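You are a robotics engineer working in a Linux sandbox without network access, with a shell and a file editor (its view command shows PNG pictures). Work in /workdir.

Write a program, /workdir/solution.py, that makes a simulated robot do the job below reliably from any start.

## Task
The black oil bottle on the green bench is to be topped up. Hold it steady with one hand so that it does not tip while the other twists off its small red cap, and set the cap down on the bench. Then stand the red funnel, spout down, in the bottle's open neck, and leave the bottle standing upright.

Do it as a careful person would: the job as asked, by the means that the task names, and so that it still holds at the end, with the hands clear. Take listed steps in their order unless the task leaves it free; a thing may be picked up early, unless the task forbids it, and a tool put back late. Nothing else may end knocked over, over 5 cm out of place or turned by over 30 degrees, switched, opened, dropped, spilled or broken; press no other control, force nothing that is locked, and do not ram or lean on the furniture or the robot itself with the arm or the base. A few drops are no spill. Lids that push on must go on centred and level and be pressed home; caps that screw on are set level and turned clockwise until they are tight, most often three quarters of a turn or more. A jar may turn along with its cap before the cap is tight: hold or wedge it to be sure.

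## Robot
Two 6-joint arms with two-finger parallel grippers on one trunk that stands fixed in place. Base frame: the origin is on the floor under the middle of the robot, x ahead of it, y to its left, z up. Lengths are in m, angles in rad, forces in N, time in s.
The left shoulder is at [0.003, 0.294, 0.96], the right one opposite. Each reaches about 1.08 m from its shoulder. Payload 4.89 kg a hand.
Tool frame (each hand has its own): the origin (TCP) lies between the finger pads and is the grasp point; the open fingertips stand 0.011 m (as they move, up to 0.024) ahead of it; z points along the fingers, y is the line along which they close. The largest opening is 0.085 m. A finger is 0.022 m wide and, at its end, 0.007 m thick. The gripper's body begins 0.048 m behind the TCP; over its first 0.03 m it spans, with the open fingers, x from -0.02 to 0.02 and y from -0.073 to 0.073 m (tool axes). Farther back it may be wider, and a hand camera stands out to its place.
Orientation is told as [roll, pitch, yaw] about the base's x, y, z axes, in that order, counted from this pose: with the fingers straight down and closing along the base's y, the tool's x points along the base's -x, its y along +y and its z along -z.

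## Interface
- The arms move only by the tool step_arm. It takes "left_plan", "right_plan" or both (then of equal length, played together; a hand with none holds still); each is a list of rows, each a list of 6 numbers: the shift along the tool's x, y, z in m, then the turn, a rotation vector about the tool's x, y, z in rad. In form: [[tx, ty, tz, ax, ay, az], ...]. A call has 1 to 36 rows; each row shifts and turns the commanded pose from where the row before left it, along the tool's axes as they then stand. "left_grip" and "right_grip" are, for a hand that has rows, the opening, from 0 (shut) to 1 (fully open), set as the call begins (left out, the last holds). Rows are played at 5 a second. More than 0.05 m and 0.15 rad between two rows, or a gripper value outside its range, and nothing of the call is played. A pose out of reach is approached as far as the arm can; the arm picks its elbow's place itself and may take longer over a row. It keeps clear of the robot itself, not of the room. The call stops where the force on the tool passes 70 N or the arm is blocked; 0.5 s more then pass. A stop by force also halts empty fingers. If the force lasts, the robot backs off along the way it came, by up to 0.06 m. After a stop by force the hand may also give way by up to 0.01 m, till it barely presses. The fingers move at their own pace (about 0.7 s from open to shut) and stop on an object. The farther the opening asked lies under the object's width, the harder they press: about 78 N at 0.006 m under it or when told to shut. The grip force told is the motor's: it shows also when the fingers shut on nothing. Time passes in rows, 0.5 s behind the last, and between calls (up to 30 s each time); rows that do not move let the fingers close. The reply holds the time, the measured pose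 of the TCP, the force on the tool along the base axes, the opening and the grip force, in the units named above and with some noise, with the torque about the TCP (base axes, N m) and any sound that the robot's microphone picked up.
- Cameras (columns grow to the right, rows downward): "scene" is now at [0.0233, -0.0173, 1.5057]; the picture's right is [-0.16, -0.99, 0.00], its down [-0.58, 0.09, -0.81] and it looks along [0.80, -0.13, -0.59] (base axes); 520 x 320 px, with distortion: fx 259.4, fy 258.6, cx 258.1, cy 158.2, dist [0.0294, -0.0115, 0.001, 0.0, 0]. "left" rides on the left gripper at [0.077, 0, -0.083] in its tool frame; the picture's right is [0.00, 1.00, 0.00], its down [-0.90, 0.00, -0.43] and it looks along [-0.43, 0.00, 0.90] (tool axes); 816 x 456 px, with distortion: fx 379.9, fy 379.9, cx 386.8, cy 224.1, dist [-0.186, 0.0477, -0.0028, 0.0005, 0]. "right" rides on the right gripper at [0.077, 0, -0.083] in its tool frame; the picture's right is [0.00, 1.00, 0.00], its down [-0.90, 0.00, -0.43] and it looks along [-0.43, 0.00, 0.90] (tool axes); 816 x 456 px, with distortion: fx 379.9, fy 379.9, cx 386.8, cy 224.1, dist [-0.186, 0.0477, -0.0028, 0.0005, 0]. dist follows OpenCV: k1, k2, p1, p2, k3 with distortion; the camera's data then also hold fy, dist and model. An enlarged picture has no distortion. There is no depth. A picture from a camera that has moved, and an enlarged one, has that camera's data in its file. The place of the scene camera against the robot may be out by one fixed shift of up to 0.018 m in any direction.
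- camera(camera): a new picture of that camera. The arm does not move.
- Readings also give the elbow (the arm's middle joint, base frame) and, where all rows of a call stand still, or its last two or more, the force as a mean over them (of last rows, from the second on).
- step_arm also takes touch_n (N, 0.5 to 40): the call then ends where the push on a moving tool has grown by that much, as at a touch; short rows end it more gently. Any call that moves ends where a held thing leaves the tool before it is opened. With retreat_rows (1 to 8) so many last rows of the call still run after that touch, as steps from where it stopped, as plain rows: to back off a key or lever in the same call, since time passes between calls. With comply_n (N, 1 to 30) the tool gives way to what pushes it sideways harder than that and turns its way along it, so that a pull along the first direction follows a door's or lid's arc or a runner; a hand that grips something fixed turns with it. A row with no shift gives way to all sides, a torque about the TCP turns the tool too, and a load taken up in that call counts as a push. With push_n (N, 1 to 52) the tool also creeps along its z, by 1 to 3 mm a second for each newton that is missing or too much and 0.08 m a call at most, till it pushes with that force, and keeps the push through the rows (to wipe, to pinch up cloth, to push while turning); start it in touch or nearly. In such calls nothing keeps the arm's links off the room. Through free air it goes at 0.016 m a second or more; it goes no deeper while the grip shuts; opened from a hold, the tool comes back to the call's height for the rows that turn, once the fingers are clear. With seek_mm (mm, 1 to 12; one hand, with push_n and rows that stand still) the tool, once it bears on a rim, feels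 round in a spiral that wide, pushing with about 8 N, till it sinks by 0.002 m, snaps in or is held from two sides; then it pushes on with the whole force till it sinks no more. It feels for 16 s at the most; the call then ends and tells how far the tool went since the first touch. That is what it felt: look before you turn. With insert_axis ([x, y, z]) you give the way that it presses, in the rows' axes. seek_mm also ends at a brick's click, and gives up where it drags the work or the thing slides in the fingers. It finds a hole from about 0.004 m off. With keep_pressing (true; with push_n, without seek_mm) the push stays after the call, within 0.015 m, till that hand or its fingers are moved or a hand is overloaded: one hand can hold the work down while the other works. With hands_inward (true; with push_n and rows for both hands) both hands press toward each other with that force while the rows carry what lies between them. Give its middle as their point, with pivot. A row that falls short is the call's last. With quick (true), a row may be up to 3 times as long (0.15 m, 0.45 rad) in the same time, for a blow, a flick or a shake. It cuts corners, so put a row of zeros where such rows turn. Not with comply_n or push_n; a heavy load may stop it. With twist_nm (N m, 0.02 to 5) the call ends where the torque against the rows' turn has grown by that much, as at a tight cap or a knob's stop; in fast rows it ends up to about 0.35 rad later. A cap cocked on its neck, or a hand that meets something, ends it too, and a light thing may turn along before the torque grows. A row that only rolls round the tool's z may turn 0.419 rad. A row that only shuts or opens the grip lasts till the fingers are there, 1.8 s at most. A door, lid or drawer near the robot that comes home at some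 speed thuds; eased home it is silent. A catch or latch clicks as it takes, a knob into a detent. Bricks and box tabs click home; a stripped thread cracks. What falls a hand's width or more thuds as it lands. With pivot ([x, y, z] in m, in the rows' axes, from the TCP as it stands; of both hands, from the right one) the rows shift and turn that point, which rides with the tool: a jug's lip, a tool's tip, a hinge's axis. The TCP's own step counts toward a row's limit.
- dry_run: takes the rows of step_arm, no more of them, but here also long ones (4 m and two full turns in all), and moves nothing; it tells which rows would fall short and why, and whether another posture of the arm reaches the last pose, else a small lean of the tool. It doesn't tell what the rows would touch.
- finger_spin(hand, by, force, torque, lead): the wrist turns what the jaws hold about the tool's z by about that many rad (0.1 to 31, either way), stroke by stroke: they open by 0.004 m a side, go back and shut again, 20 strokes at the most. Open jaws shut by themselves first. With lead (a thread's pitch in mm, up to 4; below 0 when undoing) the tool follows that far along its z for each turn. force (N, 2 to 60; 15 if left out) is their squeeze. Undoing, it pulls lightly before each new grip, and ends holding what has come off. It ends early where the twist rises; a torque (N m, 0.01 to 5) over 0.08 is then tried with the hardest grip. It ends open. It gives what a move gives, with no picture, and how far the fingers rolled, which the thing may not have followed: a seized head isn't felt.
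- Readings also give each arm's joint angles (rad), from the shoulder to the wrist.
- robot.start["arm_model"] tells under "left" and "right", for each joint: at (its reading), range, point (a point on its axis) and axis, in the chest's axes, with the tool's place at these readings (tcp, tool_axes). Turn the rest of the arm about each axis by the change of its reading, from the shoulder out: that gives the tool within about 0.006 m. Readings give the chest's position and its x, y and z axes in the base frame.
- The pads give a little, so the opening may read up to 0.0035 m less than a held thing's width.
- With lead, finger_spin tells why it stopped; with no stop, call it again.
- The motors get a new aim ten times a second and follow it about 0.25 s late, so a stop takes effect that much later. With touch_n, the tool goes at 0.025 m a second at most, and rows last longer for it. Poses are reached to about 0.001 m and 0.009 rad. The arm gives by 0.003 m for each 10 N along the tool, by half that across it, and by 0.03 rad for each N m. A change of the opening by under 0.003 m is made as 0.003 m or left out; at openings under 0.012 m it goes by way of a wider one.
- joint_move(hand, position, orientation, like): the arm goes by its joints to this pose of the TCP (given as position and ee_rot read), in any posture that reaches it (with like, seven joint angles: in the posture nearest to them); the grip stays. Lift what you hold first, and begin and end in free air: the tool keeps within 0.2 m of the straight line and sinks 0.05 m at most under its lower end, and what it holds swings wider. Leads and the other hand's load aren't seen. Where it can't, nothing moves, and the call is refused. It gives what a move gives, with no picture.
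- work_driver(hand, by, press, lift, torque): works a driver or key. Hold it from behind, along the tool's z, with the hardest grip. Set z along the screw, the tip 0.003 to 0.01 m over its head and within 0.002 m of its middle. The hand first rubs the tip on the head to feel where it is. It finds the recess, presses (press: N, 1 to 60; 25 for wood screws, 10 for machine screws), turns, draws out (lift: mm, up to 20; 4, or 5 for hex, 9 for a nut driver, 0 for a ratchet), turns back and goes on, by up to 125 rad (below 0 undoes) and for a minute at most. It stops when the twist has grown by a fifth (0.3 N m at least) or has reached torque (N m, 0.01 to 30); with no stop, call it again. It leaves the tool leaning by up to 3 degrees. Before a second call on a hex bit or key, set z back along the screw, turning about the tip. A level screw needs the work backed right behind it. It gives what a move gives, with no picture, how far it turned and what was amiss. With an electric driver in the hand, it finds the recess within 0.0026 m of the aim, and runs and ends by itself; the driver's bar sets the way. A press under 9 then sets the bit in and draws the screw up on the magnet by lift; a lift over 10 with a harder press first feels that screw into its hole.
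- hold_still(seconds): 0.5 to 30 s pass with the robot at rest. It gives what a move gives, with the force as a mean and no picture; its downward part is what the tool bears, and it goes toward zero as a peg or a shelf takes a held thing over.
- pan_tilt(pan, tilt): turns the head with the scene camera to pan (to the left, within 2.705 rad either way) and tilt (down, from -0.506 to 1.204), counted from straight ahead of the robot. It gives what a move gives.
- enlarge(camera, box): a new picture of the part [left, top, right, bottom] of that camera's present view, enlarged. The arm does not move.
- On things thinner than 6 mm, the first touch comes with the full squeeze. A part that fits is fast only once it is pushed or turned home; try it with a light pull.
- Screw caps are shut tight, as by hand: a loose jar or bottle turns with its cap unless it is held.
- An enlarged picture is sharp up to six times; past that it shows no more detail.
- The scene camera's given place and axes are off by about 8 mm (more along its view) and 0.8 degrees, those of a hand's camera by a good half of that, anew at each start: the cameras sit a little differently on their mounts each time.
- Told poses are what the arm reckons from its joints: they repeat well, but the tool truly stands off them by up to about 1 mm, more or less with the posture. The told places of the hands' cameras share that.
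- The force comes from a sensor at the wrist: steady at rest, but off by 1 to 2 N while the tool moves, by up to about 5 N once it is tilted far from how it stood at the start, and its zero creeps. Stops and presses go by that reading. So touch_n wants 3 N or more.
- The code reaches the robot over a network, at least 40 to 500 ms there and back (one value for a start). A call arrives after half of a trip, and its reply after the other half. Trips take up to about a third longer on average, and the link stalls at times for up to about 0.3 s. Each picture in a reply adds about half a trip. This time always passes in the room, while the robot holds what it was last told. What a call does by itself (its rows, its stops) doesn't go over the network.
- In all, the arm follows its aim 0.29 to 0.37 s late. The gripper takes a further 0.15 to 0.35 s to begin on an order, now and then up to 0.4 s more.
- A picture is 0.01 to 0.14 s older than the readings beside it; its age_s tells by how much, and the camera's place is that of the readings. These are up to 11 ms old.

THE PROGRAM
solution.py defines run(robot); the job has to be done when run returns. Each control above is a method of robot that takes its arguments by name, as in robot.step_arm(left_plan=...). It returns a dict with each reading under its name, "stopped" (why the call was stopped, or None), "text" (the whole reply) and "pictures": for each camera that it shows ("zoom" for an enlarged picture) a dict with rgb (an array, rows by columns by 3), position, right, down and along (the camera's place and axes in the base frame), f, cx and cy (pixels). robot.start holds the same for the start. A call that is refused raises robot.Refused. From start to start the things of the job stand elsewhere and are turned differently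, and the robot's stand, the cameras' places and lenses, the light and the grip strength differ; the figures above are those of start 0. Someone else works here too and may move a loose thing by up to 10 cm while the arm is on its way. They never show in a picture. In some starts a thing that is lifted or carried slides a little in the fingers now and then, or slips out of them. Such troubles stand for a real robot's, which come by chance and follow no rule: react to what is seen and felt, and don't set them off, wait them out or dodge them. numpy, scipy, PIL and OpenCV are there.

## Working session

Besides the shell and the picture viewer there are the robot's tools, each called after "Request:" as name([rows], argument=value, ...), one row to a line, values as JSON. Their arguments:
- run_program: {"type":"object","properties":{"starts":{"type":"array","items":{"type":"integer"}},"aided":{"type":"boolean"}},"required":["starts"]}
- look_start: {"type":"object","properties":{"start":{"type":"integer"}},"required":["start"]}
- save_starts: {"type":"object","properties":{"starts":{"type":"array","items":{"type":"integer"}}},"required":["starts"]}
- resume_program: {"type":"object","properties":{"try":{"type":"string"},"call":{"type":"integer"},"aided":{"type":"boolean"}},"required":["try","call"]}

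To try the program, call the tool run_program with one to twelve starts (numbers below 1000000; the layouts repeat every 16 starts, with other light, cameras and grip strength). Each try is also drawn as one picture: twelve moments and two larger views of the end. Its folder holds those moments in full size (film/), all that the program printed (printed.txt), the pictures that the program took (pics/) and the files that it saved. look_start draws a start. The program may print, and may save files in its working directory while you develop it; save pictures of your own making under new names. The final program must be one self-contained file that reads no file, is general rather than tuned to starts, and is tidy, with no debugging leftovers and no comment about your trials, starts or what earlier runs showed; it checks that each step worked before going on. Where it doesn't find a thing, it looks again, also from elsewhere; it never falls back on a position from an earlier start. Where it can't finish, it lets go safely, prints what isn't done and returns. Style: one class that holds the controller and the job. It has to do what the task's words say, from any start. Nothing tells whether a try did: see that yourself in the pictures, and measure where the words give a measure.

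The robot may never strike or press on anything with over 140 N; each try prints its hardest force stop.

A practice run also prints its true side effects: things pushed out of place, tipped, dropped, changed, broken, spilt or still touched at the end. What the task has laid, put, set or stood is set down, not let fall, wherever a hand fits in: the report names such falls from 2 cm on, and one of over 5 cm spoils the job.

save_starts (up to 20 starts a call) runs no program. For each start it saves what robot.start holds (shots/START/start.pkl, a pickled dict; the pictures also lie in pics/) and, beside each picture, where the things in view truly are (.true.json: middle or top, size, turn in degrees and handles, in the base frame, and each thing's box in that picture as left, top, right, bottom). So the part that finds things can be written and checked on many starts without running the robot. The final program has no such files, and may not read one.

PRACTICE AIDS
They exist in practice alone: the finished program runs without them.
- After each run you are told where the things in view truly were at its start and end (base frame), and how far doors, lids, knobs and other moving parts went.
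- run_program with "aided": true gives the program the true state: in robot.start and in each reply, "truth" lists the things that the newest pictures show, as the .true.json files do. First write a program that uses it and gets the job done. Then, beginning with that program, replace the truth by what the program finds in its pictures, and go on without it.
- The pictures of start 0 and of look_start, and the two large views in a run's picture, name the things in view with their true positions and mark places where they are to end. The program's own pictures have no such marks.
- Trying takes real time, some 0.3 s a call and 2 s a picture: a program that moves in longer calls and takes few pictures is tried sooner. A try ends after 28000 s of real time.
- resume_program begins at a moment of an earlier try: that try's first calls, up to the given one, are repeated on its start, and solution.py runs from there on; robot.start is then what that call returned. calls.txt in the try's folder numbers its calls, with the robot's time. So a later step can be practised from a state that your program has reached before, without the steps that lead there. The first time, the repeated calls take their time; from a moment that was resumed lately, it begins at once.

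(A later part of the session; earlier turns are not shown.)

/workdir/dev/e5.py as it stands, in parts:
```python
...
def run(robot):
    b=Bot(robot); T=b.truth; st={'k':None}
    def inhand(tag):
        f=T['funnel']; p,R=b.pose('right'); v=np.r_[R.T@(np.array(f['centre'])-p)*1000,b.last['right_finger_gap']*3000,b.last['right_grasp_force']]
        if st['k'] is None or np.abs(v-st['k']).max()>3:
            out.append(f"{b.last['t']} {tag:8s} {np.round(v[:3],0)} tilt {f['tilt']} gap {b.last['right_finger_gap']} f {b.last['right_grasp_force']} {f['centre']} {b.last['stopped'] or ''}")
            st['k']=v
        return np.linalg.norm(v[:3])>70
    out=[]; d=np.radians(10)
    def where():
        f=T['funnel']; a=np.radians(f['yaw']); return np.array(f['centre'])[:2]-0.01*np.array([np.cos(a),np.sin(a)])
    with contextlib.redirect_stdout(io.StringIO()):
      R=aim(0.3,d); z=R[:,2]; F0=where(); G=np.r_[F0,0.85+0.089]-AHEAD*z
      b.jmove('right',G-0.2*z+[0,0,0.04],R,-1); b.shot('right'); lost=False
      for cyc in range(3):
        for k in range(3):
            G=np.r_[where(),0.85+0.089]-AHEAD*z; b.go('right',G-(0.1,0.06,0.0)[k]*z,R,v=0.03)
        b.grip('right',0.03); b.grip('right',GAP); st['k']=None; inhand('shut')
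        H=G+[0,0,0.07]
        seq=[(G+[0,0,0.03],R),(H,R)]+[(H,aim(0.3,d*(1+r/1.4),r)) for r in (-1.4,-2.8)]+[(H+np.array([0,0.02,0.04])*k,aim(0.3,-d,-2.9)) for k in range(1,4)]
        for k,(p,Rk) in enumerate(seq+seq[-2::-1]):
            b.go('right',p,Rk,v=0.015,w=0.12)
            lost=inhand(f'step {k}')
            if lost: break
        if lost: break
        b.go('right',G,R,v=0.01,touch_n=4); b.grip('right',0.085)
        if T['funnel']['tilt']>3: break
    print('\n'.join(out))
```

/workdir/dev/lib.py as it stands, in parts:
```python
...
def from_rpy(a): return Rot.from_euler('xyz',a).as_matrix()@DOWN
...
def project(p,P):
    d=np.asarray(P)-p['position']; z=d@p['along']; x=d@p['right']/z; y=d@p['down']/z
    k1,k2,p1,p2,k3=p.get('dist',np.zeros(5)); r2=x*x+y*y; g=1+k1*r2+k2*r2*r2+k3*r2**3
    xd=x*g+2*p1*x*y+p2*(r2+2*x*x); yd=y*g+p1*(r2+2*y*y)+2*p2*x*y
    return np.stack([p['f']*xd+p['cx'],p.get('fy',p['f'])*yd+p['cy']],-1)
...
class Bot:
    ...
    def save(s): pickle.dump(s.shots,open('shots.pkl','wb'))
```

Request:
run_program(starts=[1,5,11,14,17,21,27,30], aided=true)

```text
start 1: the program ran to its end; ended at 36 s after 19 calls; force stops 0; side effects: none; picture: runs/010_start1/film.png
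truly, at the start (base frame, m): way oil bottle middle [0.769, 0.174, 0.961], turned -153.0 degrees; funnel middle [0.84, -0.201, 0.912], turned -94.0 degrees; lid middle [0.769, 0.174, 1.065], turned -153.0 degrees
truly, at the end (base frame, m): way oil bottle middle [0.769, 0.174, 0.961], turned -153.0 degrees; funnel middle [1.002, -0.247, 0.879], turned -59.0 degrees; flat file middle [1.004, -0.27, 0.86], turned -86.0 degrees; plug gauge middle [1.09, -0.255, 0.858], turned -95.0 degrees; burred adapter plate middle [1.098, -0.04, 0.855], turned -94.0 degrees; hand countersink middle [1.158, -0.266, 0.862], turned -82.0 degrees; lid middle [0.769, 0.174, 1.065], turned -153.0 degrees; drilled adapter plate middle [1.088, 0.08, 0.855], turned -87.0 degrees; job card middle [1.02, -0.53, 0.851], turned -87.0 degrees
11.6 shut     [-26.  10.   8.] tilt 0 gap 0.0179 f 22.7 [0.84, -0.201, 0.913] 
35.6 step 11  [-132.   66.  163.] tilt 110 gap 0.014 f 0.1 [1.002, -0.247, 0.879] stopped in row 10 (right hand): the held thing left the tool; the commanded pose is now the measured one

start 5: the program ran to its end; ended at 17 s after 10 calls; force stops 0; side effects: none; picture: runs/010_start5/film.png
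truly, at the start (base frame, m): way oil bottle middle [0.857, 0.298, 0.961], turned 127.0 degrees; funnel middle [0.792, -0.041, 0.912], turned 98.0 degrees
truly, at the end (base frame, m): way oil bottle middle [0.857, 0.298, 0.961], turned 127.0 degrees; funnel middle [0.949, -0.082, 0.877], turned 88.0 degrees; burred adapter plate middle [0.964, 0.01, 0.855], turned -94.0 degrees; flat file middle [0.954, -0.22, 0.86], turned -86.0 degrees; drilled adapter plate middle [0.954, 0.13, 0.855], turned -87.0 degrees; lid middle [0.857, 0.298, 1.065], turned 127.0 degrees; hand countersink middle [1.108, -0.216, 0.862], turned -82.0 degrees; milled pump housing middle [1.0, 0.28, 0.865], turned -87.0 degrees
12.2 shut     [-25. -10.  13.] tilt 0 gap 0.018 f 21.7 [0.791, -0.04, 0.913] 
16.9 step 2   [-140.  -27.  155.] tilt 113 gap 0.0149 f 0.1 [0.947, -0.091, 0.88] stopped in row 7 (right hand): the held thing left the tool; the commanded pose is now the measured one

start 11: the program ran to its end; ended at 124 s after 62 calls; force stops 0; side effects: none; picture: runs/010_start11/film.png
truly, at the start (base frame, m): way oil bottle middle [0.806, 0.085, 0.961], turned 4.0 degrees; funnel middle [0.794, -0.25, 0.912], turned 97.0 degrees
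truly, at the end (base frame, m): way oil bottle middle [0.806, 0.085, 0.961], turned 4.0 degrees; funnel middle [0.791, -0.251, 0.912], turned 93.0 degrees; flat file middle [1.004, -0.27, 0.86], turned -86.0 degrees; burred adapter plate middle [0.98, -0.04, 0.855], turned -94.0 degrees; plug gauge middle [1.09, -0.255, 0.858], turned -95.0 degrees; lid middle [0.806, 0.085, 1.065], turned 4.0 degrees; job card middle [1.02, -0.53, 0.851], turned -87.0 degrees; hand countersink middle [1.158, -0.266, 0.862], turned -82.0 degrees; drilled adapter plate middle [0.97, 0.08, 0.855], turned -87.0 degrees
12.3 shut     [-25. -10.  14.] tilt 0 gap 0.018 f 18.9 [0.794, -0.25, 0.913] 
14.7 step 0   [-55. -10.  21.] tilt 0 gap 0.0156 f 4.3 [0.797, -0.249, 0.913] 
53.6 shut     [-25. -10.  15.] tilt 0 gap 0.0176 f 16.7 [0.798, -0.25, 0.913] 
93.7 shut     [-24.  -9.  14.] tilt 0 gap 0.0176 f 18.6 [0.799, -0.249, 0.913] 
95.2 step 0   [-51. -10.  19.] tilt 0 gap 0.0156 f 7.9 [0.799, -0.249, 0.917] 
104.8 step 4   [-56. -11.  17.] tilt 165 gap 0.0152 f 5.2 [0.807, -0.261, 1.104] 
120.8 step 12  [-58.  -9.  14.] tilt 0 gap 0.0152 f 5.6 [0.794, -0.251, 0.912]

start 14: the program ran to its end; ended at 58 s after 29 calls; force stops 0; side effects: oil funnel is still touched; picture: runs/010_start14/film.png
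truly, at the start (base frame, m): way oil bottle middle [0.785, 0.316, 0.961], turned 83.0 degrees; funnel middle [0.822, -0.121, 0.912], turned -12.0 degrees; lid middle [0.785, 0.316, 1.065], turned 83.0 degrees
truly, at the end (base frame, m): way oil bottle middle [0.785, 0.316, 0.961], turned 83.0 degrees; funnel middle [0.819, -0.116, 0.942], turned 0.0 degrees; burred adapter plate middle [1.057, -0.04, 0.855], turned -94.0 degrees; flat file middle [1.054, -0.27, 0.86], turned -86.0 degrees; drilled adapter plate middle [1.047, 0.08, 0.855], turned -87.0 degrees; lid middle [0.785, 0.316, 1.065], turned 83.0 degrees; plug gauge middle [1.14, -0.255, 0.858], turned -95.0 degrees; hand countersink middle [1.208, -0.266, 0.862], turned -82.0 degrees
13.7 shut     [-24.   4.  20.] tilt 0 gap 0.0184 f 21.0 [0.822, -0.121, 0.913] 
54.5 shut     [-24.   2.  21.] tilt 0 gap 0.018 f 22.6 [0.821, -0.118, 0.913] 
57.5 step 1   [-66.   0.  27.] tilt 5 gap 0.0152 f 4.8 [0.819, -0.116, 0.941] stopped in row 3 (right hand): the held thing left the tool; the commanded pose is now the measured one

start 17: the program ran to its end; ended at 124 s after 62 calls; force stops 0; side effects: none; picture: runs/010_start17/film.png
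truly, at the start (base frame, m): way oil bottle middle [0.769, 0.174, 0.961], turned -153.0 degrees; funnel middle [0.84, -0.201, 0.912], turned -94.0 degrees; lid middle [0.769, 0.174, 1.065], turned -153.0 degrees
truly, at the end (base frame, m): way oil bottle middle [0.769, 0.174, 0.961], turned -153.0 degrees; funnel middle [0.84, -0.202, 0.912], turned -94.0 degrees; flat file middle [1.004, -0.27, 0.86], turned -86.0 degrees; plug gauge middle [1.09, -0.255, 0.858], turned -95.0 degrees; burred adapter plate middle [1.098, -0.04, 0.855], turned -94.0 degrees; hand countersink middle [1.158, -0.266, 0.862], turned -82.0 degrees; lid middle [0.769, 0.174, 1.065], turned -153.0 degrees; drilled adapter plate middle [1.088, 0.08, 0.855], turned -87.0 degrees; job card middle [1.02, -0.53, 0.851], turned -87.0 degrees
12.2 shut     [-26.   9.   8.] tilt 0 gap 0.018 f 24.7 [0.84, -0.201, 0.913] 
52.9 shut     [-26.   9.   7.] tilt 0 gap 0.018 f 26.7 [0.841, -0.202, 0.913] 
92.5 shut     [-26.  10.   8.] tilt 0 gap 0.018 f 27.0 [0.841, -0.202, 0.913]

start 21: the program ran to its end; ended at 116 s after 62 calls; force stops 0; side effects: none; picture: runs/010_start21/film.png
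truly, at the start (base frame, m): way oil bottle middle [0.857, 0.298, 0.961], turned 128.0 degrees; funnel middle [0.792, -0.041, 0.912], turned 98.0 degrees
truly, at the end (base frame, m): way oil bottle middle [0.857, 0.298, 0.961], turned 128.0 degrees; funnel middle [0.793, -0.041, 0.912], turned 97.0 degrees; burred adapter plate middle [0.964, 0.01, 0.855], turned -94.0 degrees; flat file middle [0.954, -0.22, 0.86], turned -86.0 degrees; drilled adapter plate middle [0.954, 0.13, 0.855], turned -87.0 degrees; plug gauge middle [1.04, -0.205, 0.858], turned -95.0 degrees; hand countersink middle [1.108, -0.216, 0.862], turned -82.0 degrees; lid middle [0.857, 0.298, 1.065], turned 127.0 degrees; milled pump housing middle [1.0, 0.28, 0.865], turned -87.0 degrees
11.9 shut     [-26. -10.  13.] tilt 0 gap 0.018 f 22.2 [0.792, -0.041, 0.913] 
49.1 shut     [-25. -10.  14.] tilt 0 gap 0.018 f 23.6 [0.792, -0.042, 0.913] 
86.0 shut     [-25. -10.  14.] tilt 0 gap 0.018 f 22.6 [0.792, -0.041, 0.913]

start 27: the program ran to its end; ended at 115 s after 62 calls; force stops 0; side effects: none; picture: runs/010_start27/film.png
truly, at the start (base frame, m): way oil bottle middle [0.806, 0.085, 0.961], turned 4.0 degrees; funnel middle [0.794, -0.25, 0.912], turned 97.0 degrees
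truly, at the end (base frame, m): way oil bottle middle [0.806, 0.085, 0.961], turned 4.0 degrees; funnel middle [0.795, -0.249, 0.912], turned 95.0 degrees; flat file middle [1.004, -0.27, 0.86], turned -86.0 degrees; burred adapter plate middle [0.98, -0.04, 0.855], turned -94.0 degrees; plug gauge middle [1.09, -0.255, 0.858], turned -95.0 degrees; job card middle [1.02, -0.53, 0.851], turned -87.0 degrees; lid middle [0.806, 0.085, 1.065], turned 4.0 degrees; hand countersink middle [1.158, -0.266, 0.862], turned -82.0 degrees; drilled adapter plate middle [0.97, 0.08, 0.855], turned -87.0 degrees
11.0 shut     [-25. -10.  14.] tilt 0 gap 0.0181 f 25.0 [0.794, -0.25, 0.913] 
47.8 shut     [-25. -10.  14.] tilt 0 gap 0.0181 f 26.1 [0.794, -0.249, 0.913] 
84.9 shut     [-25. -10.  14.] tilt 0 gap 0.0181 f 26.0 [0.794, -0.249, 0.913]

start 30: the program ran to its end; ended at 124 s after 62 calls; force stops 0; side effects: none; picture: runs/010_start30/film.png
truly, at the start (base frame, m): way oil bottle middle [0.785, 0.316, 0.961], turned 83.0 degrees; funnel middle [0.822, -0.121, 0.912], turned -12.0 degrees; lid middle [0.785, 0.316, 1.065], turned 83.0 degrees
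truly, at the end (base frame, m): way oil bottle middle [0.785, 0.316, 0.961], turned 83.0 degrees; funnel middle [0.807, -0.139, 0.912], turned -20.0 degrees; burred adapter plate middle [1.057, -0.04, 0.855], turned -94.0 degrees; flat file middle [1.054, -0.27, 0.86], turned -86.0 degrees; drilled adapter plate middle [1.047, 0.08, 0.855], turned -87.0 degrees; plug gauge middle [1.14, -0.255, 0.858], turned -95.0 degrees; lid middle [0.785, 0.316, 1.065], turned 83.0 degrees; hand countersink middle [1.208, -0.266, 0.862], turned -82.0 degrees
13.1 shut     [-25.   6.  20.] tilt 0 gap 0.0185 f 25.2 [0.822, -0.123, 0.913] 
22.5 step 3   [-24.   2.  19.] tilt 160 gap 0.018 f 23.0 [0.821, -0.124, 1.037] 
27.0 step 6   [-28.   0.  18.] tilt 166 gap 0.0172 f 19.6 [0.82, -0.063, 1.16] 
38.4 step 11  [-30.   4.  18.] tilt 3 gap 0.0172 f 19.9 [0.818, -0.121, 0.978] 
52.8 shut     [-24.   4.  21.] tilt 0 gap 0.0176 f 25.6 [0.818, -0.122, 0.913] 
54.3 step 0   [-50.   3.  25.] tilt 3 gap 0.0165 f 1.3 [0.817, -0.122, 0.916] 
58.6 step 2   [-51.   1.  25.] tilt 79 gap 0.0156 f 4.5 [0.84, -0.164, 1.003] 
90.9 shut     [-24.   5.  22.] tilt 0 gap 0.0176 f 24.7 [0.818, -0.124, 0.913] 
93.0 step 0   [-50.   4.  27.] tilt 1 gap 0.0161 f 11.7 [0.819, -0.124, 0.917] 
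101.2 step 3   [-49.   1.  27.] tilt 161 gap 0.0161 f 11.2 [0.822, -0.134, 1.06] 
104.5 step 5   [-52.   0.  27.] tilt 166 gap 0.0156 f 9.5 [0.821, -0.091, 1.145] 
106.7 step 6   [-22.   5.  12.] tilt 159 gap 0.0185 f 27.5 [0.808, -0.064, 1.154] 
118.0 step 11  [-23.   8.  11.] tilt 15 gap 0.0185 f 26.8 [0.809, -0.13, 0.986]
```

```bash
cd /workdir; sed -i 's/for cyc in range(3)/for cyc in range(4)/' dev/e5.py; (cat dev/lib.py; echo "AHEAD=0.005; GAP=0.0"; cat dev/e5.py) > solution.py
```

```text
(no output)
```

Request:
run_program(starts=[1,5,11,14,30], aided=true)

```text
start 1: the program ran to its end; ended at 111 s after 59 calls; force stops 0; side effects: none; picture: runs/011_start1/film.png
truly, at the start (base frame, m): way oil bottle middle [0.769, 0.174, 0.961], turned -153.0 degrees; funnel middle [0.84, -0.201, 0.912], turned -94.0 degrees; lid middle [0.769, 0.174, 1.065], turned -153.0 degrees
truly, at the end (base frame, m): way oil bottle middle [0.769, 0.174, 0.961], turned -153.0 degrees; funnel middle [0.843, -0.288, 0.912], turned -80.0 degrees; flat file middle [1.004, -0.27, 0.86], turned -86.0 degrees; plug gauge middle [1.09, -0.255, 0.858], turned -95.0 degrees; burred adapter plate middle [1.098, -0.04, 0.855], turned -94.0 degrees; hand countersink middle [1.158, -0.266, 0.862], turned -82.0 degrees; lid middle [0.769, 0.174, 1.065], turned -153.0 degrees; job card middle [1.02, -0.53, 0.851], turned -87.0 degrees; drilled adapter plate middle [1.088, 0.08, 0.855], turned -87.0 degrees
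11.9 shut     [-27.  10.   5.] tilt 0 gap 0.0179 f 60.4 [0.84, -0.201, 0.913] 
48.9 shut     [-26.  10.   6.] tilt 0 gap 0.0179 f 61.1 [0.839, -0.201, 0.913] 
70.4 step 10  [-24.   9. -23.] tilt 81 gap 0.0152 f 54.1 [0.82, -0.224, 1.015] 
86.4 shut     [-26.   9.   6.] tilt 0 gap 0.0175 f 61.2 [0.823, -0.209, 0.913] 
110.5 step 11  [-108.   76.   14.] tilt 0 gap 0.0 f 44.4 [0.843, -0.288, 0.912] stopped in row 11 (right hand): the held thing left the tool; the commanded pose is now the measured one

start 5: the program ran to its end; ended at 37 s after 19 calls; force stops 0; side effects: none; picture: runs/011_start5/film.png
truly, at the start (base frame, m): way oil bottle middle [0.857, 0.298, 0.961], turned 127.0 degrees; funnel middle [0.792, -0.041, 0.912], turned 98.0 degrees
truly, at the end (base frame, m): way oil bottle middle [0.857, 0.298, 0.961], turned 127.0 degrees; funnel middle [0.948, -0.154, 0.894], turned 39.0 degrees; burred adapter plate middle [0.964, 0.01, 0.855], turned -94.0 degrees; flat file middle [0.954, -0.22, 0.86], turned -86.0 degrees; drilled adapter plate middle [0.954, 0.13, 0.855], turned -87.0 degrees; plug gauge middle [1.04, -0.205, 0.858], turned -95.0 degrees; lid middle [0.857, 0.298, 1.065], turned 127.0 degrees; hand countersink middle [1.108, -0.216, 0.862], turned -82.0 degrees; milled pump housing middle [1.0, 0.28, 0.865], turned -87.0 degrees
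12.3 shut     [-26. -10.  11.] tilt 0 gap 0.0177 f 58.7 [0.792, -0.041, 0.913] 
13.6 step 0   [-27.  -9.  11.] tilt 1 gap 0.0177 f 38.7 [0.793, -0.041, 0.942] 
15.0 step 1   [-26.  -9.  11.] tilt 1 gap 0.0177 f 58.6 [0.792, -0.042, 0.982] 
36.9 step 11  [-126.  116.  140.] tilt 111 gap 0.0 f 47.3 [0.948, -0.153, 0.894] stopped in row 11 (right hand): the held thing left the tool; the commanded pose is now the measured one

start 11: the program ran to its end; ended at 162 s after 82 calls; force stops 0; side effects: none; picture: runs/011_start11/film.png
truly, at the start (base frame, m): way oil bottle middle [0.806, 0.085, 0.961], turned 4.0 degrees; funnel middle [0.794, -0.25, 0.912], turned 97.0 degrees
truly, at the end (base frame, m): way oil bottle middle [0.806, 0.085, 0.961], turned 4.0 degrees; funnel middle [0.759, -0.207, 0.912], turned 92.0 degrees; flat file middle [1.004, -0.27, 0.86], turned -86.0 degrees; burred adapter plate middle [0.98, -0.04, 0.855], turned -94.0 degrees; lid middle [0.806, 0.085, 1.065], turned 4.0 degrees; plug gauge middle [1.09, -0.255, 0.858], turned -95.0 degrees; drilled adapter plate middle [0.97, 0.08, 0.855], turned -87.0 degrees; hand countersink middle [1.158, -0.266, 0.862], turned -82.0 degrees; job card middle [1.02, -0.53, 0.851], turned -87.0 degrees
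12.3 shut     [-25. -10.  12.] tilt 0 gap 0.018 f 64.3 [0.772, -0.201, 0.913] 
52.2 shut     [-25. -10.  13.] tilt 0 gap 0.0176 f 64.6 [0.772, -0.202, 0.913] 
91.7 shut     [-25. -10.  12.] tilt 0 gap 0.0176 f 64.7 [0.772, -0.202, 0.913] 
93.3 step 0   [-26. -10.  12.] tilt 1 gap 0.0176 f 29.9 [0.772, -0.202, 0.943] 
94.8 step 1   [-25. -10.  13.] tilt 1 gap 0.0176 f 64.6 [0.772, -0.202, 0.982] 
106.0 step 6   [-31. -10.  10.] tilt 166 gap 0.0172 f 65.1 [0.777, -0.168, 1.159] 
119.1 step 12  [-34. -10.   9.] tilt 6 gap 0.0168 f 64.3 [0.768, -0.203, 0.935] 
131.0 shut     [-26.  -9.  13.] tilt 0 gap 0.0176 f 65.3 [0.764, -0.206, 0.913] 
145.1 step 6   [-30. -10.  10.] tilt 166 gap 0.0172 f 64.8 [0.77, -0.171, 1.158]

start 14: the program ran to its end; ended at 166 s after 82 calls; force stops 0; side effects: none; picture: runs/011_start14/film.png
truly, at the start (base frame, m): way oil bottle middle [0.785, 0.316, 0.961], turned 83.0 degrees; funnel middle [0.822, -0.121, 0.912], turned -12.0 degrees; lid middle [0.785, 0.316, 1.065], turned 83.0 degrees
truly, at the end (base frame, m): way oil bottle middle [0.785, 0.316, 0.961], turned 83.0 degrees; funnel middle [0.823, -0.114, 0.912], turned -5.0 degrees; burred adapter plate middle [1.057, -0.04, 0.855], turned -94.0 degrees; flat file middle [1.054, -0.27, 0.86], turned -86.0 degrees; drilled adapter plate middle [1.047, 0.08, 0.855], turned -87.0 degrees; plug gauge middle [1.14, -0.255, 0.858], turned -95.0 degrees; lid middle [0.785, 0.316, 1.065], turned 83.0 degrees; hand countersink middle [1.208, -0.266, 0.862], turned -82.0 degrees
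13.3 shut     [-24.   3.  18.] tilt 0 gap 0.0184 f 81.5 [0.822, -0.12, 0.913] 
53.3 shut     [-24.   3.  18.] tilt 0 gap 0.0184 f 81.8 [0.822, -0.118, 0.913] 
94.4 shut     [-24.   2.  18.] tilt 0 gap 0.018 f 81.8 [0.821, -0.116, 0.913] 
134.6 shut     [-24.   3.  20.] tilt 0 gap 0.018 f 81.3 [0.822, -0.115, 0.913]

start 30: the program ran to its end; ended at 164 s after 82 calls; force stops 0; side effects: none; picture: runs/011_start30/film.png
truly, at the start (base frame, m): way oil bottle middle [0.785, 0.316, 0.961], turned 83.0 degrees; funnel middle [0.822, -0.121, 0.912], turned -12.0 degrees; lid middle [0.785, 0.316, 1.065], turned 83.0 degrees
truly, at the end (base frame, m): way oil bottle middle [0.785, 0.316, 0.961], turned 83.0 degrees; funnel middle [0.809, -0.125, 0.912], turned 2.0 degrees; burred adapter plate middle [1.057, -0.04, 0.855], turned -94.0 degrees; flat file middle [1.054, -0.27, 0.86], turned -86.0 degrees; drilled adapter plate middle [1.047, 0.08, 0.855], turned -87.0 degrees; plug gauge middle [1.14, -0.255, 0.858], turned -95.0 degrees; lid middle [0.785, 0.316, 1.065], turned 83.0 degrees; hand countersink middle [1.208, -0.266, 0.862], turned -82.0 degrees
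13.2 shut     [-25.   6.  18.] tilt 0 gap 0.018 f 65.0 [0.823, -0.123, 0.913] 
14.5 step 0   [-25.   6.  17.] tilt 0 gap 0.018 f 0.1 [0.822, -0.122, 0.942] 
16.0 step 1   [-25.   6.  18.] tilt 0 gap 0.018 f 64.7 [0.822, -0.122, 0.982] 
27.2 step 6   [-24.   3.  18.] tilt 166 gap 0.018 f 64.7 [0.821, -0.059, 1.156] 
38.5 step 11  [-25.   6.  18.] tilt 1 gap 0.018 f 64.9 [0.822, -0.123, 0.982] 
52.0 shut     [-23.   6.  19.] tilt 0 gap 0.0185 f 65.4 [0.822, -0.123, 0.913] 
69.9 step 8   [-21.   3.  19.] tilt 166 gap 0.0185 f 64.2 [0.821, -0.099, 1.075] 
92.0 shut     [-24.   5.  19.] tilt 0 gap 0.018 f 65.0 [0.822, -0.122, 0.913] 
94.9 step 1   [-25.   5.  19.] tilt 1 gap 0.018 f 24.9 [0.821, -0.122, 0.982] 
98.2 step 2   [-26.   3.  19.] tilt 80 gap 0.018 f 64.7 [0.831, -0.141, 1.008] 
108.0 step 7   [-30.   2.  16.] tilt 166 gap 0.0167 f 64.0 [0.818, -0.084, 1.121] 
131.7 shut     [-23.   4.  19.] tilt 0 gap 0.0176 f 65.2 [0.818, -0.123, 0.913] 
138.2 step 2   [-29.   2.  17.] tilt 80 gap 0.0172 f 64.1 [0.828, -0.146, 1.007] 
143.1 step 4   [-26.   1.  17.] tilt 166 gap 0.0172 f 65.0 [0.816, -0.106, 1.078] 
149.8 step 8   [-31.   1.  16.] tilt 166 gap 0.0167 f 65.1 [0.813, -0.107, 1.082] 
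158.0 step 11  [-35.   4.  14.] tilt 7 gap 0.0165 f 65.3 [0.812, -0.125, 0.973]
```

```bash
cd /workdir; (cat dev/lib.py; echo "AHEAD=-0.018; GAP=0.0"; cat dev/e5.py) > solution.py
```

```text
(no output)
```

Request:
run_program(starts=[1,5,11,14,30], aided=true)

```text
start 1: the program ran to its end; ended at 17 s after 10 calls; force stops 0; side effects: none; picture: runs/012_start1/film.png
truly, at the start (base frame, m): way oil bottle middle [0.769, 0.174, 0.961], turned -153.0 degrees; funnel middle [0.84, -0.201, 0.912], turned -94.0 degrees; lid middle [0.769, 0.174, 1.065], turned -153.0 degrees
truly, at the end (base frame, m): way oil bottle middle [0.769, 0.174, 0.961], turned -153.0 degrees; funnel middle [0.877, -0.238, 0.912], turned -88.0 degrees; flat file middle [1.004, -0.27, 0.86], turned -86.0 degrees; plug gauge middle [1.09, -0.255, 0.858], turned -95.0 degrees; burred adapter plate middle [1.098, -0.04, 0.855], turned -94.0 degrees; hand countersink middle [1.158, -0.266, 0.862], turned -82.0 degrees; lid middle [0.769, 0.174, 1.065], turned -153.0 degrees; drilled adapter plate middle [1.088, 0.08, 0.855], turned -87.0 degrees; job card middle [1.02, -0.53, 0.851], turned -87.0 degrees
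12.1 shut     [-27.  10. -19.] tilt 1 gap 0.0187 f 53.2 [0.838, -0.202, 0.913] 
16.6 step 2   [-109.    3.   15.] tilt 0 gap 0.0 f 48.4 [0.877, -0.238, 0.912] stopped in row 5 (right hand): the held thing left the tool; the commanded pose is now the measured one

start 5: the program ran to its end; ended at 54 s after 29 calls; force stops 0; side effects: none; picture: runs/012_start5/film.png
truly, at the start (base frame, m): way oil bottle middle [0.857, 0.298, 0.961], turned 127.0 degrees; funnel middle [0.792, -0.041, 0.912], turned 98.0 degrees
truly, at the end (base frame, m): way oil bottle middle [0.857, 0.298, 0.961], turned 127.0 degrees; funnel middle [0.775, -0.048, 0.912], turned 92.0 degrees; burred adapter plate middle [0.964, 0.01, 0.855], turned -94.0 degrees; flat file middle [0.954, -0.22, 0.86], turned -86.0 degrees; drilled adapter plate middle [0.954, 0.13, 0.855], turned -87.0 degrees; plug gauge middle [1.04, -0.205, 0.858], turned -95.0 degrees; lid middle [0.857, 0.298, 1.065], turned 127.0 degrees; hand countersink middle [1.108, -0.216, 0.862], turned -82.0 degrees; milled pump housing middle [1.0, 0.28, 0.865], turned -87.0 degrees
truly, parts that move: tapping fixture toggle clamp turns from 0 (shut) to 85 (open) degrees: 85 at the start, 85 to 85 on the way, 85 at the end
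12.3 shut     [-26. -10. -16.] tilt 0 gap 0.0143 f 52.4 [0.788, -0.043, 0.913] 
34.0 step 10  [-28.  -8. -16.] tilt 79 gap 0.0139 f 21.0 [0.803, -0.075, 0.993] 
37.2 step 11  [-27. -10. -16.] tilt 1 gap 0.0143 f 52.7 [0.788, -0.042, 0.982] 
50.8 shut     [-26. -10. -16.] tilt 0 gap 0.0152 f 51.8 [0.783, -0.043, 0.913] 
52.1 step 0   [-55.  -9.  -9.] tilt 0 gap 0.0139 f 39.3 [0.784, -0.043, 0.913] 
53.6 step 1   [-97.  -8. -12.] tilt 0 gap 0.0 f 47.3 [0.775, -0.048, 0.913] stopped in row 3 (right hand): the held thing left the tool; the commanded pose is now the measured one

start 11: the program ran to its end; ended at 161 s after 82 calls; force stops 0; side effects: none; picture: runs/012_start11/film.png
truly, at the start (base frame, m): way oil bottle middle [0.806, 0.085, 0.961], turned 4.0 degrees; funnel middle [0.794, -0.25, 0.912], turned 97.0 degrees
truly, at the end (base frame, m): way oil bottle middle [0.806, 0.085, 0.961], turned 4.0 degrees; funnel middle [0.771, -0.254, 0.912], turned 93.0 degrees; flat file middle [1.004, -0.27, 0.86], turned -86.0 degrees; burred adapter plate middle [0.98, -0.04, 0.855], turned -94.0 degrees; plug gauge middle [1.09, -0.255, 0.858], turned -95.0 degrees; job card middle [1.02, -0.53, 0.851], turned -87.0 degrees; lid middle [0.806, 0.085, 1.065], turned 4.0 degrees; hand countersink middle [1.158, -0.266, 0.862], turned -82.0 degrees; drilled adapter plate middle [0.97, 0.08, 0.855], turned -87.0 degrees
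12.4 shut     [-27. -10. -18.] tilt 0 gap 0.0144 f 58.3 [0.788, -0.252, 0.913] 
13.7 step 0   [-55. -10.  -9.] tilt 0 gap 0.014 f 29.8 [0.792, -0.251, 0.913] 
15.2 step 1   [-55. -10.  -9.] tilt 1 gap 0.014 f 58.9 [0.791, -0.25, 0.953] 
50.5 shut     [-26. -10. -15.] tilt 0 gap 0.0156 f 58.1 [0.788, -0.251, 0.913] 
51.8 step 0   [-57.  -9. -14.] tilt 0 gap 0.012 f 13.5 [0.784, -0.253, 0.913] 
53.3 step 1   [-57.  -9. -14.] tilt 0 gap 0.0124 f 59.7 [0.783, -0.253, 0.952] 
89.5 shut     [-27. -10. -18.] tilt 0 gap 0.0148 f 58.0 [0.776, -0.255, 0.913] 
128.8 shut     [-26.  -9. -15.] tilt 0 gap 0.0184 f 57.5 [0.772, -0.254, 0.913] 
141.6 step 5   [-26. -10. -17.] tilt 166 gap 0.0144 f 58.3 [0.778, -0.239, 1.106]

start 14: the program ran to its end; ended at 169 s after 82 calls; force stops 0; side effects: none; picture: runs/012_start14/film.png
truly, at the start (base frame, m): way oil bottle middle [0.785, 0.316, 0.961], turned 83.0 degrees; funnel middle [0.822, -0.121, 0.912], turned -12.0 degrees; lid middle [0.785, 0.316, 1.065], turned 83.0 degrees
truly, at the end (base frame, m): way oil bottle middle [0.785, 0.316, 0.961], turned 83.0 degrees; funnel middle [0.81, -0.12, 0.912], turned -12.0 degrees; burred adapter plate middle [1.057, -0.04, 0.855], turned -94.0 degrees; flat file middle [1.054, -0.27, 0.86], turned -86.0 degrees; drilled adapter plate middle [1.047, 0.08, 0.855], turned -87.0 degrees; plug gauge middle [1.14, -0.255, 0.858], turned -95.0 degrees; lid middle [0.785, 0.316, 1.065], turned 83.0 degrees; hand countersink middle [1.208, -0.266, 0.862], turned -82.0 degrees; milled pump housing middle [1.1, 0.23, 0.865], turned -87.0 degrees
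13.9 shut     [-24.   3.  -7.] tilt 1 gap 0.0192 f 74.1 [0.819, -0.12, 0.913] 
17.0 step 1   [-26.   4. -10.] tilt 4 gap 0.0152 f 75.4 [0.816, -0.122, 0.982] 
54.9 shut     [-24.   4.  -7.] tilt 0 gap 0.0192 f 74.1 [0.816, -0.121, 0.913] 
56.4 step 0   [-53.   3.   4.] tilt 0 gap 0.016 f 23.6 [0.821, -0.118, 0.913] 
58.0 step 1   [-53.   3.   2.] tilt 1 gap 0.0192 f 74.2 [0.82, -0.119, 0.954] 
66.5 step 4   [-51.   6.   3.] tilt 166 gap 0.0192 f 73.9 [0.821, -0.101, 1.097] 
73.2 step 8   [-51.   6.   2.] tilt 166 gap 0.018 f 74.4 [0.82, -0.102, 1.097] 
78.5 step 10  [-52.   4.  -2.] tilt 80 gap 0.0124 f 76.0 [0.838, -0.164, 1.001] 
96.0 shut     [-24.   3.  -8.] tilt 0 gap 0.0188 f 73.6 [0.814, -0.12, 0.913] 
136.4 shut     [-25.   4.  -7.] tilt 1 gap 0.0188 f 74.3 [0.812, -0.119, 0.913] 
154.3 step 8   [-24.   6. -11.] tilt 165 gap 0.0152 f 75.8 [0.807, -0.097, 1.068]

start 30: the program ran to its end; ended at 55 s after 29 calls; force stops 0; side effects: none; picture: runs/012_start30/film.png
truly, at the start (base frame, m): way oil bottle middle [0.785, 0.316, 0.961], turned 83.0 degrees; funnel middle [0.822, -0.121, 0.912], turned -12.0 degrees; lid middle [0.785, 0.316, 1.065], turned 83.0 degrees
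truly, at the end (base frame, m): way oil bottle middle [0.785, 0.316, 0.961], turned 83.0 degrees; funnel middle [0.839, -0.123, 0.922], turned -25.0 degrees; burred adapter plate middle [1.057, -0.04, 0.855], turned -94.0 degrees; flat file middle [1.054, -0.27, 0.86], turned -86.0 degrees; drilled adapter plate middle [1.047, 0.08, 0.855], turned -87.0 degrees; plug gauge middle [1.14, -0.255, 0.858], turned -95.0 degrees; lid middle [0.785, 0.316, 1.065], turned 83.0 degrees; hand countersink middle [1.208, -0.266, 0.862], turned -82.0 degrees
12.9 shut     [-25.   6.  -7.] tilt 0 gap 0.0187 f 57.6 [0.82, -0.123, 0.913] 
31.5 step 9   [-25.   2. -11.] tilt 160 gap 0.0152 f 58.1 [0.817, -0.124, 1.027] 
52.0 shut     [-24.   6.  -7.] tilt 1 gap 0.0187 f 56.8 [0.817, -0.125, 0.913] 
55.1 step 1   [-71.   6.  -4.] tilt 24 gap 0.0191 f 1.3 [0.812, -0.127, 0.936]
```

```bash
cd /workdir
cat > dev/fing.py <<'E'
import sys; sys.path.insert(0,'dev')
from lib import *
from PIL import Image
out=[]
for i,h in [(0,'left'),(3,'right'),(7,'left'),(15,'right')]:
    d=pickle.load(open(f'shots/{i}/start.pkl','rb')); p=d['pictures'][h]
    P=np.array(d[h+'_position']); R=from_rpy(d[h+'_ee_rot'])
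    print(R.T@(p['position']-P),R.T@p['along'])
    im=cv2.resize((255*(p['rgb']/255.)**0.6).astype(np.uint8),None,fx=2,fy=2,interpolation=cv2.INTER_CUBIC)
    for s in (-1,1):
        for x in (-0.011,0.011):
            for y in (0.0425,0.0495):
                for z in (0.011,-0.0265):
                    uv=(project(p,P+R@[x,s*y,z])+0.5)*2-0.5; cv2.circle(im,tuple(int(round(v)) for v in uv),2,(255,0,0) if x>0 else (255,255,0),-1)
    out.append(np.hstack([im[500:,180:580],im[500:,940:1340]]))
Image.fromarray(np.vstack([np.hstack(out[:2]),np.hstack(out[2:])])).save('pics/s.png')
E
python3 dev/fing.py
```

```text
[ 0.07723345 -0.0005     -0.08335463] [-4.29094339e-01  5.00000000e-04  9.03259995e-01]
[ 0.07739953  0.0001204  -0.08330041] [-4.31100611e-01  8.49294689e-04  9.02400106e-01]
[ 0.0772 -0.0004 -0.0833] [-4.302e-01  3.000e-04  9.027e-01]
[ 7.74e-02  1.00e-04 -8.32e-02] [-0.4306 -0.0019  0.9025]
```

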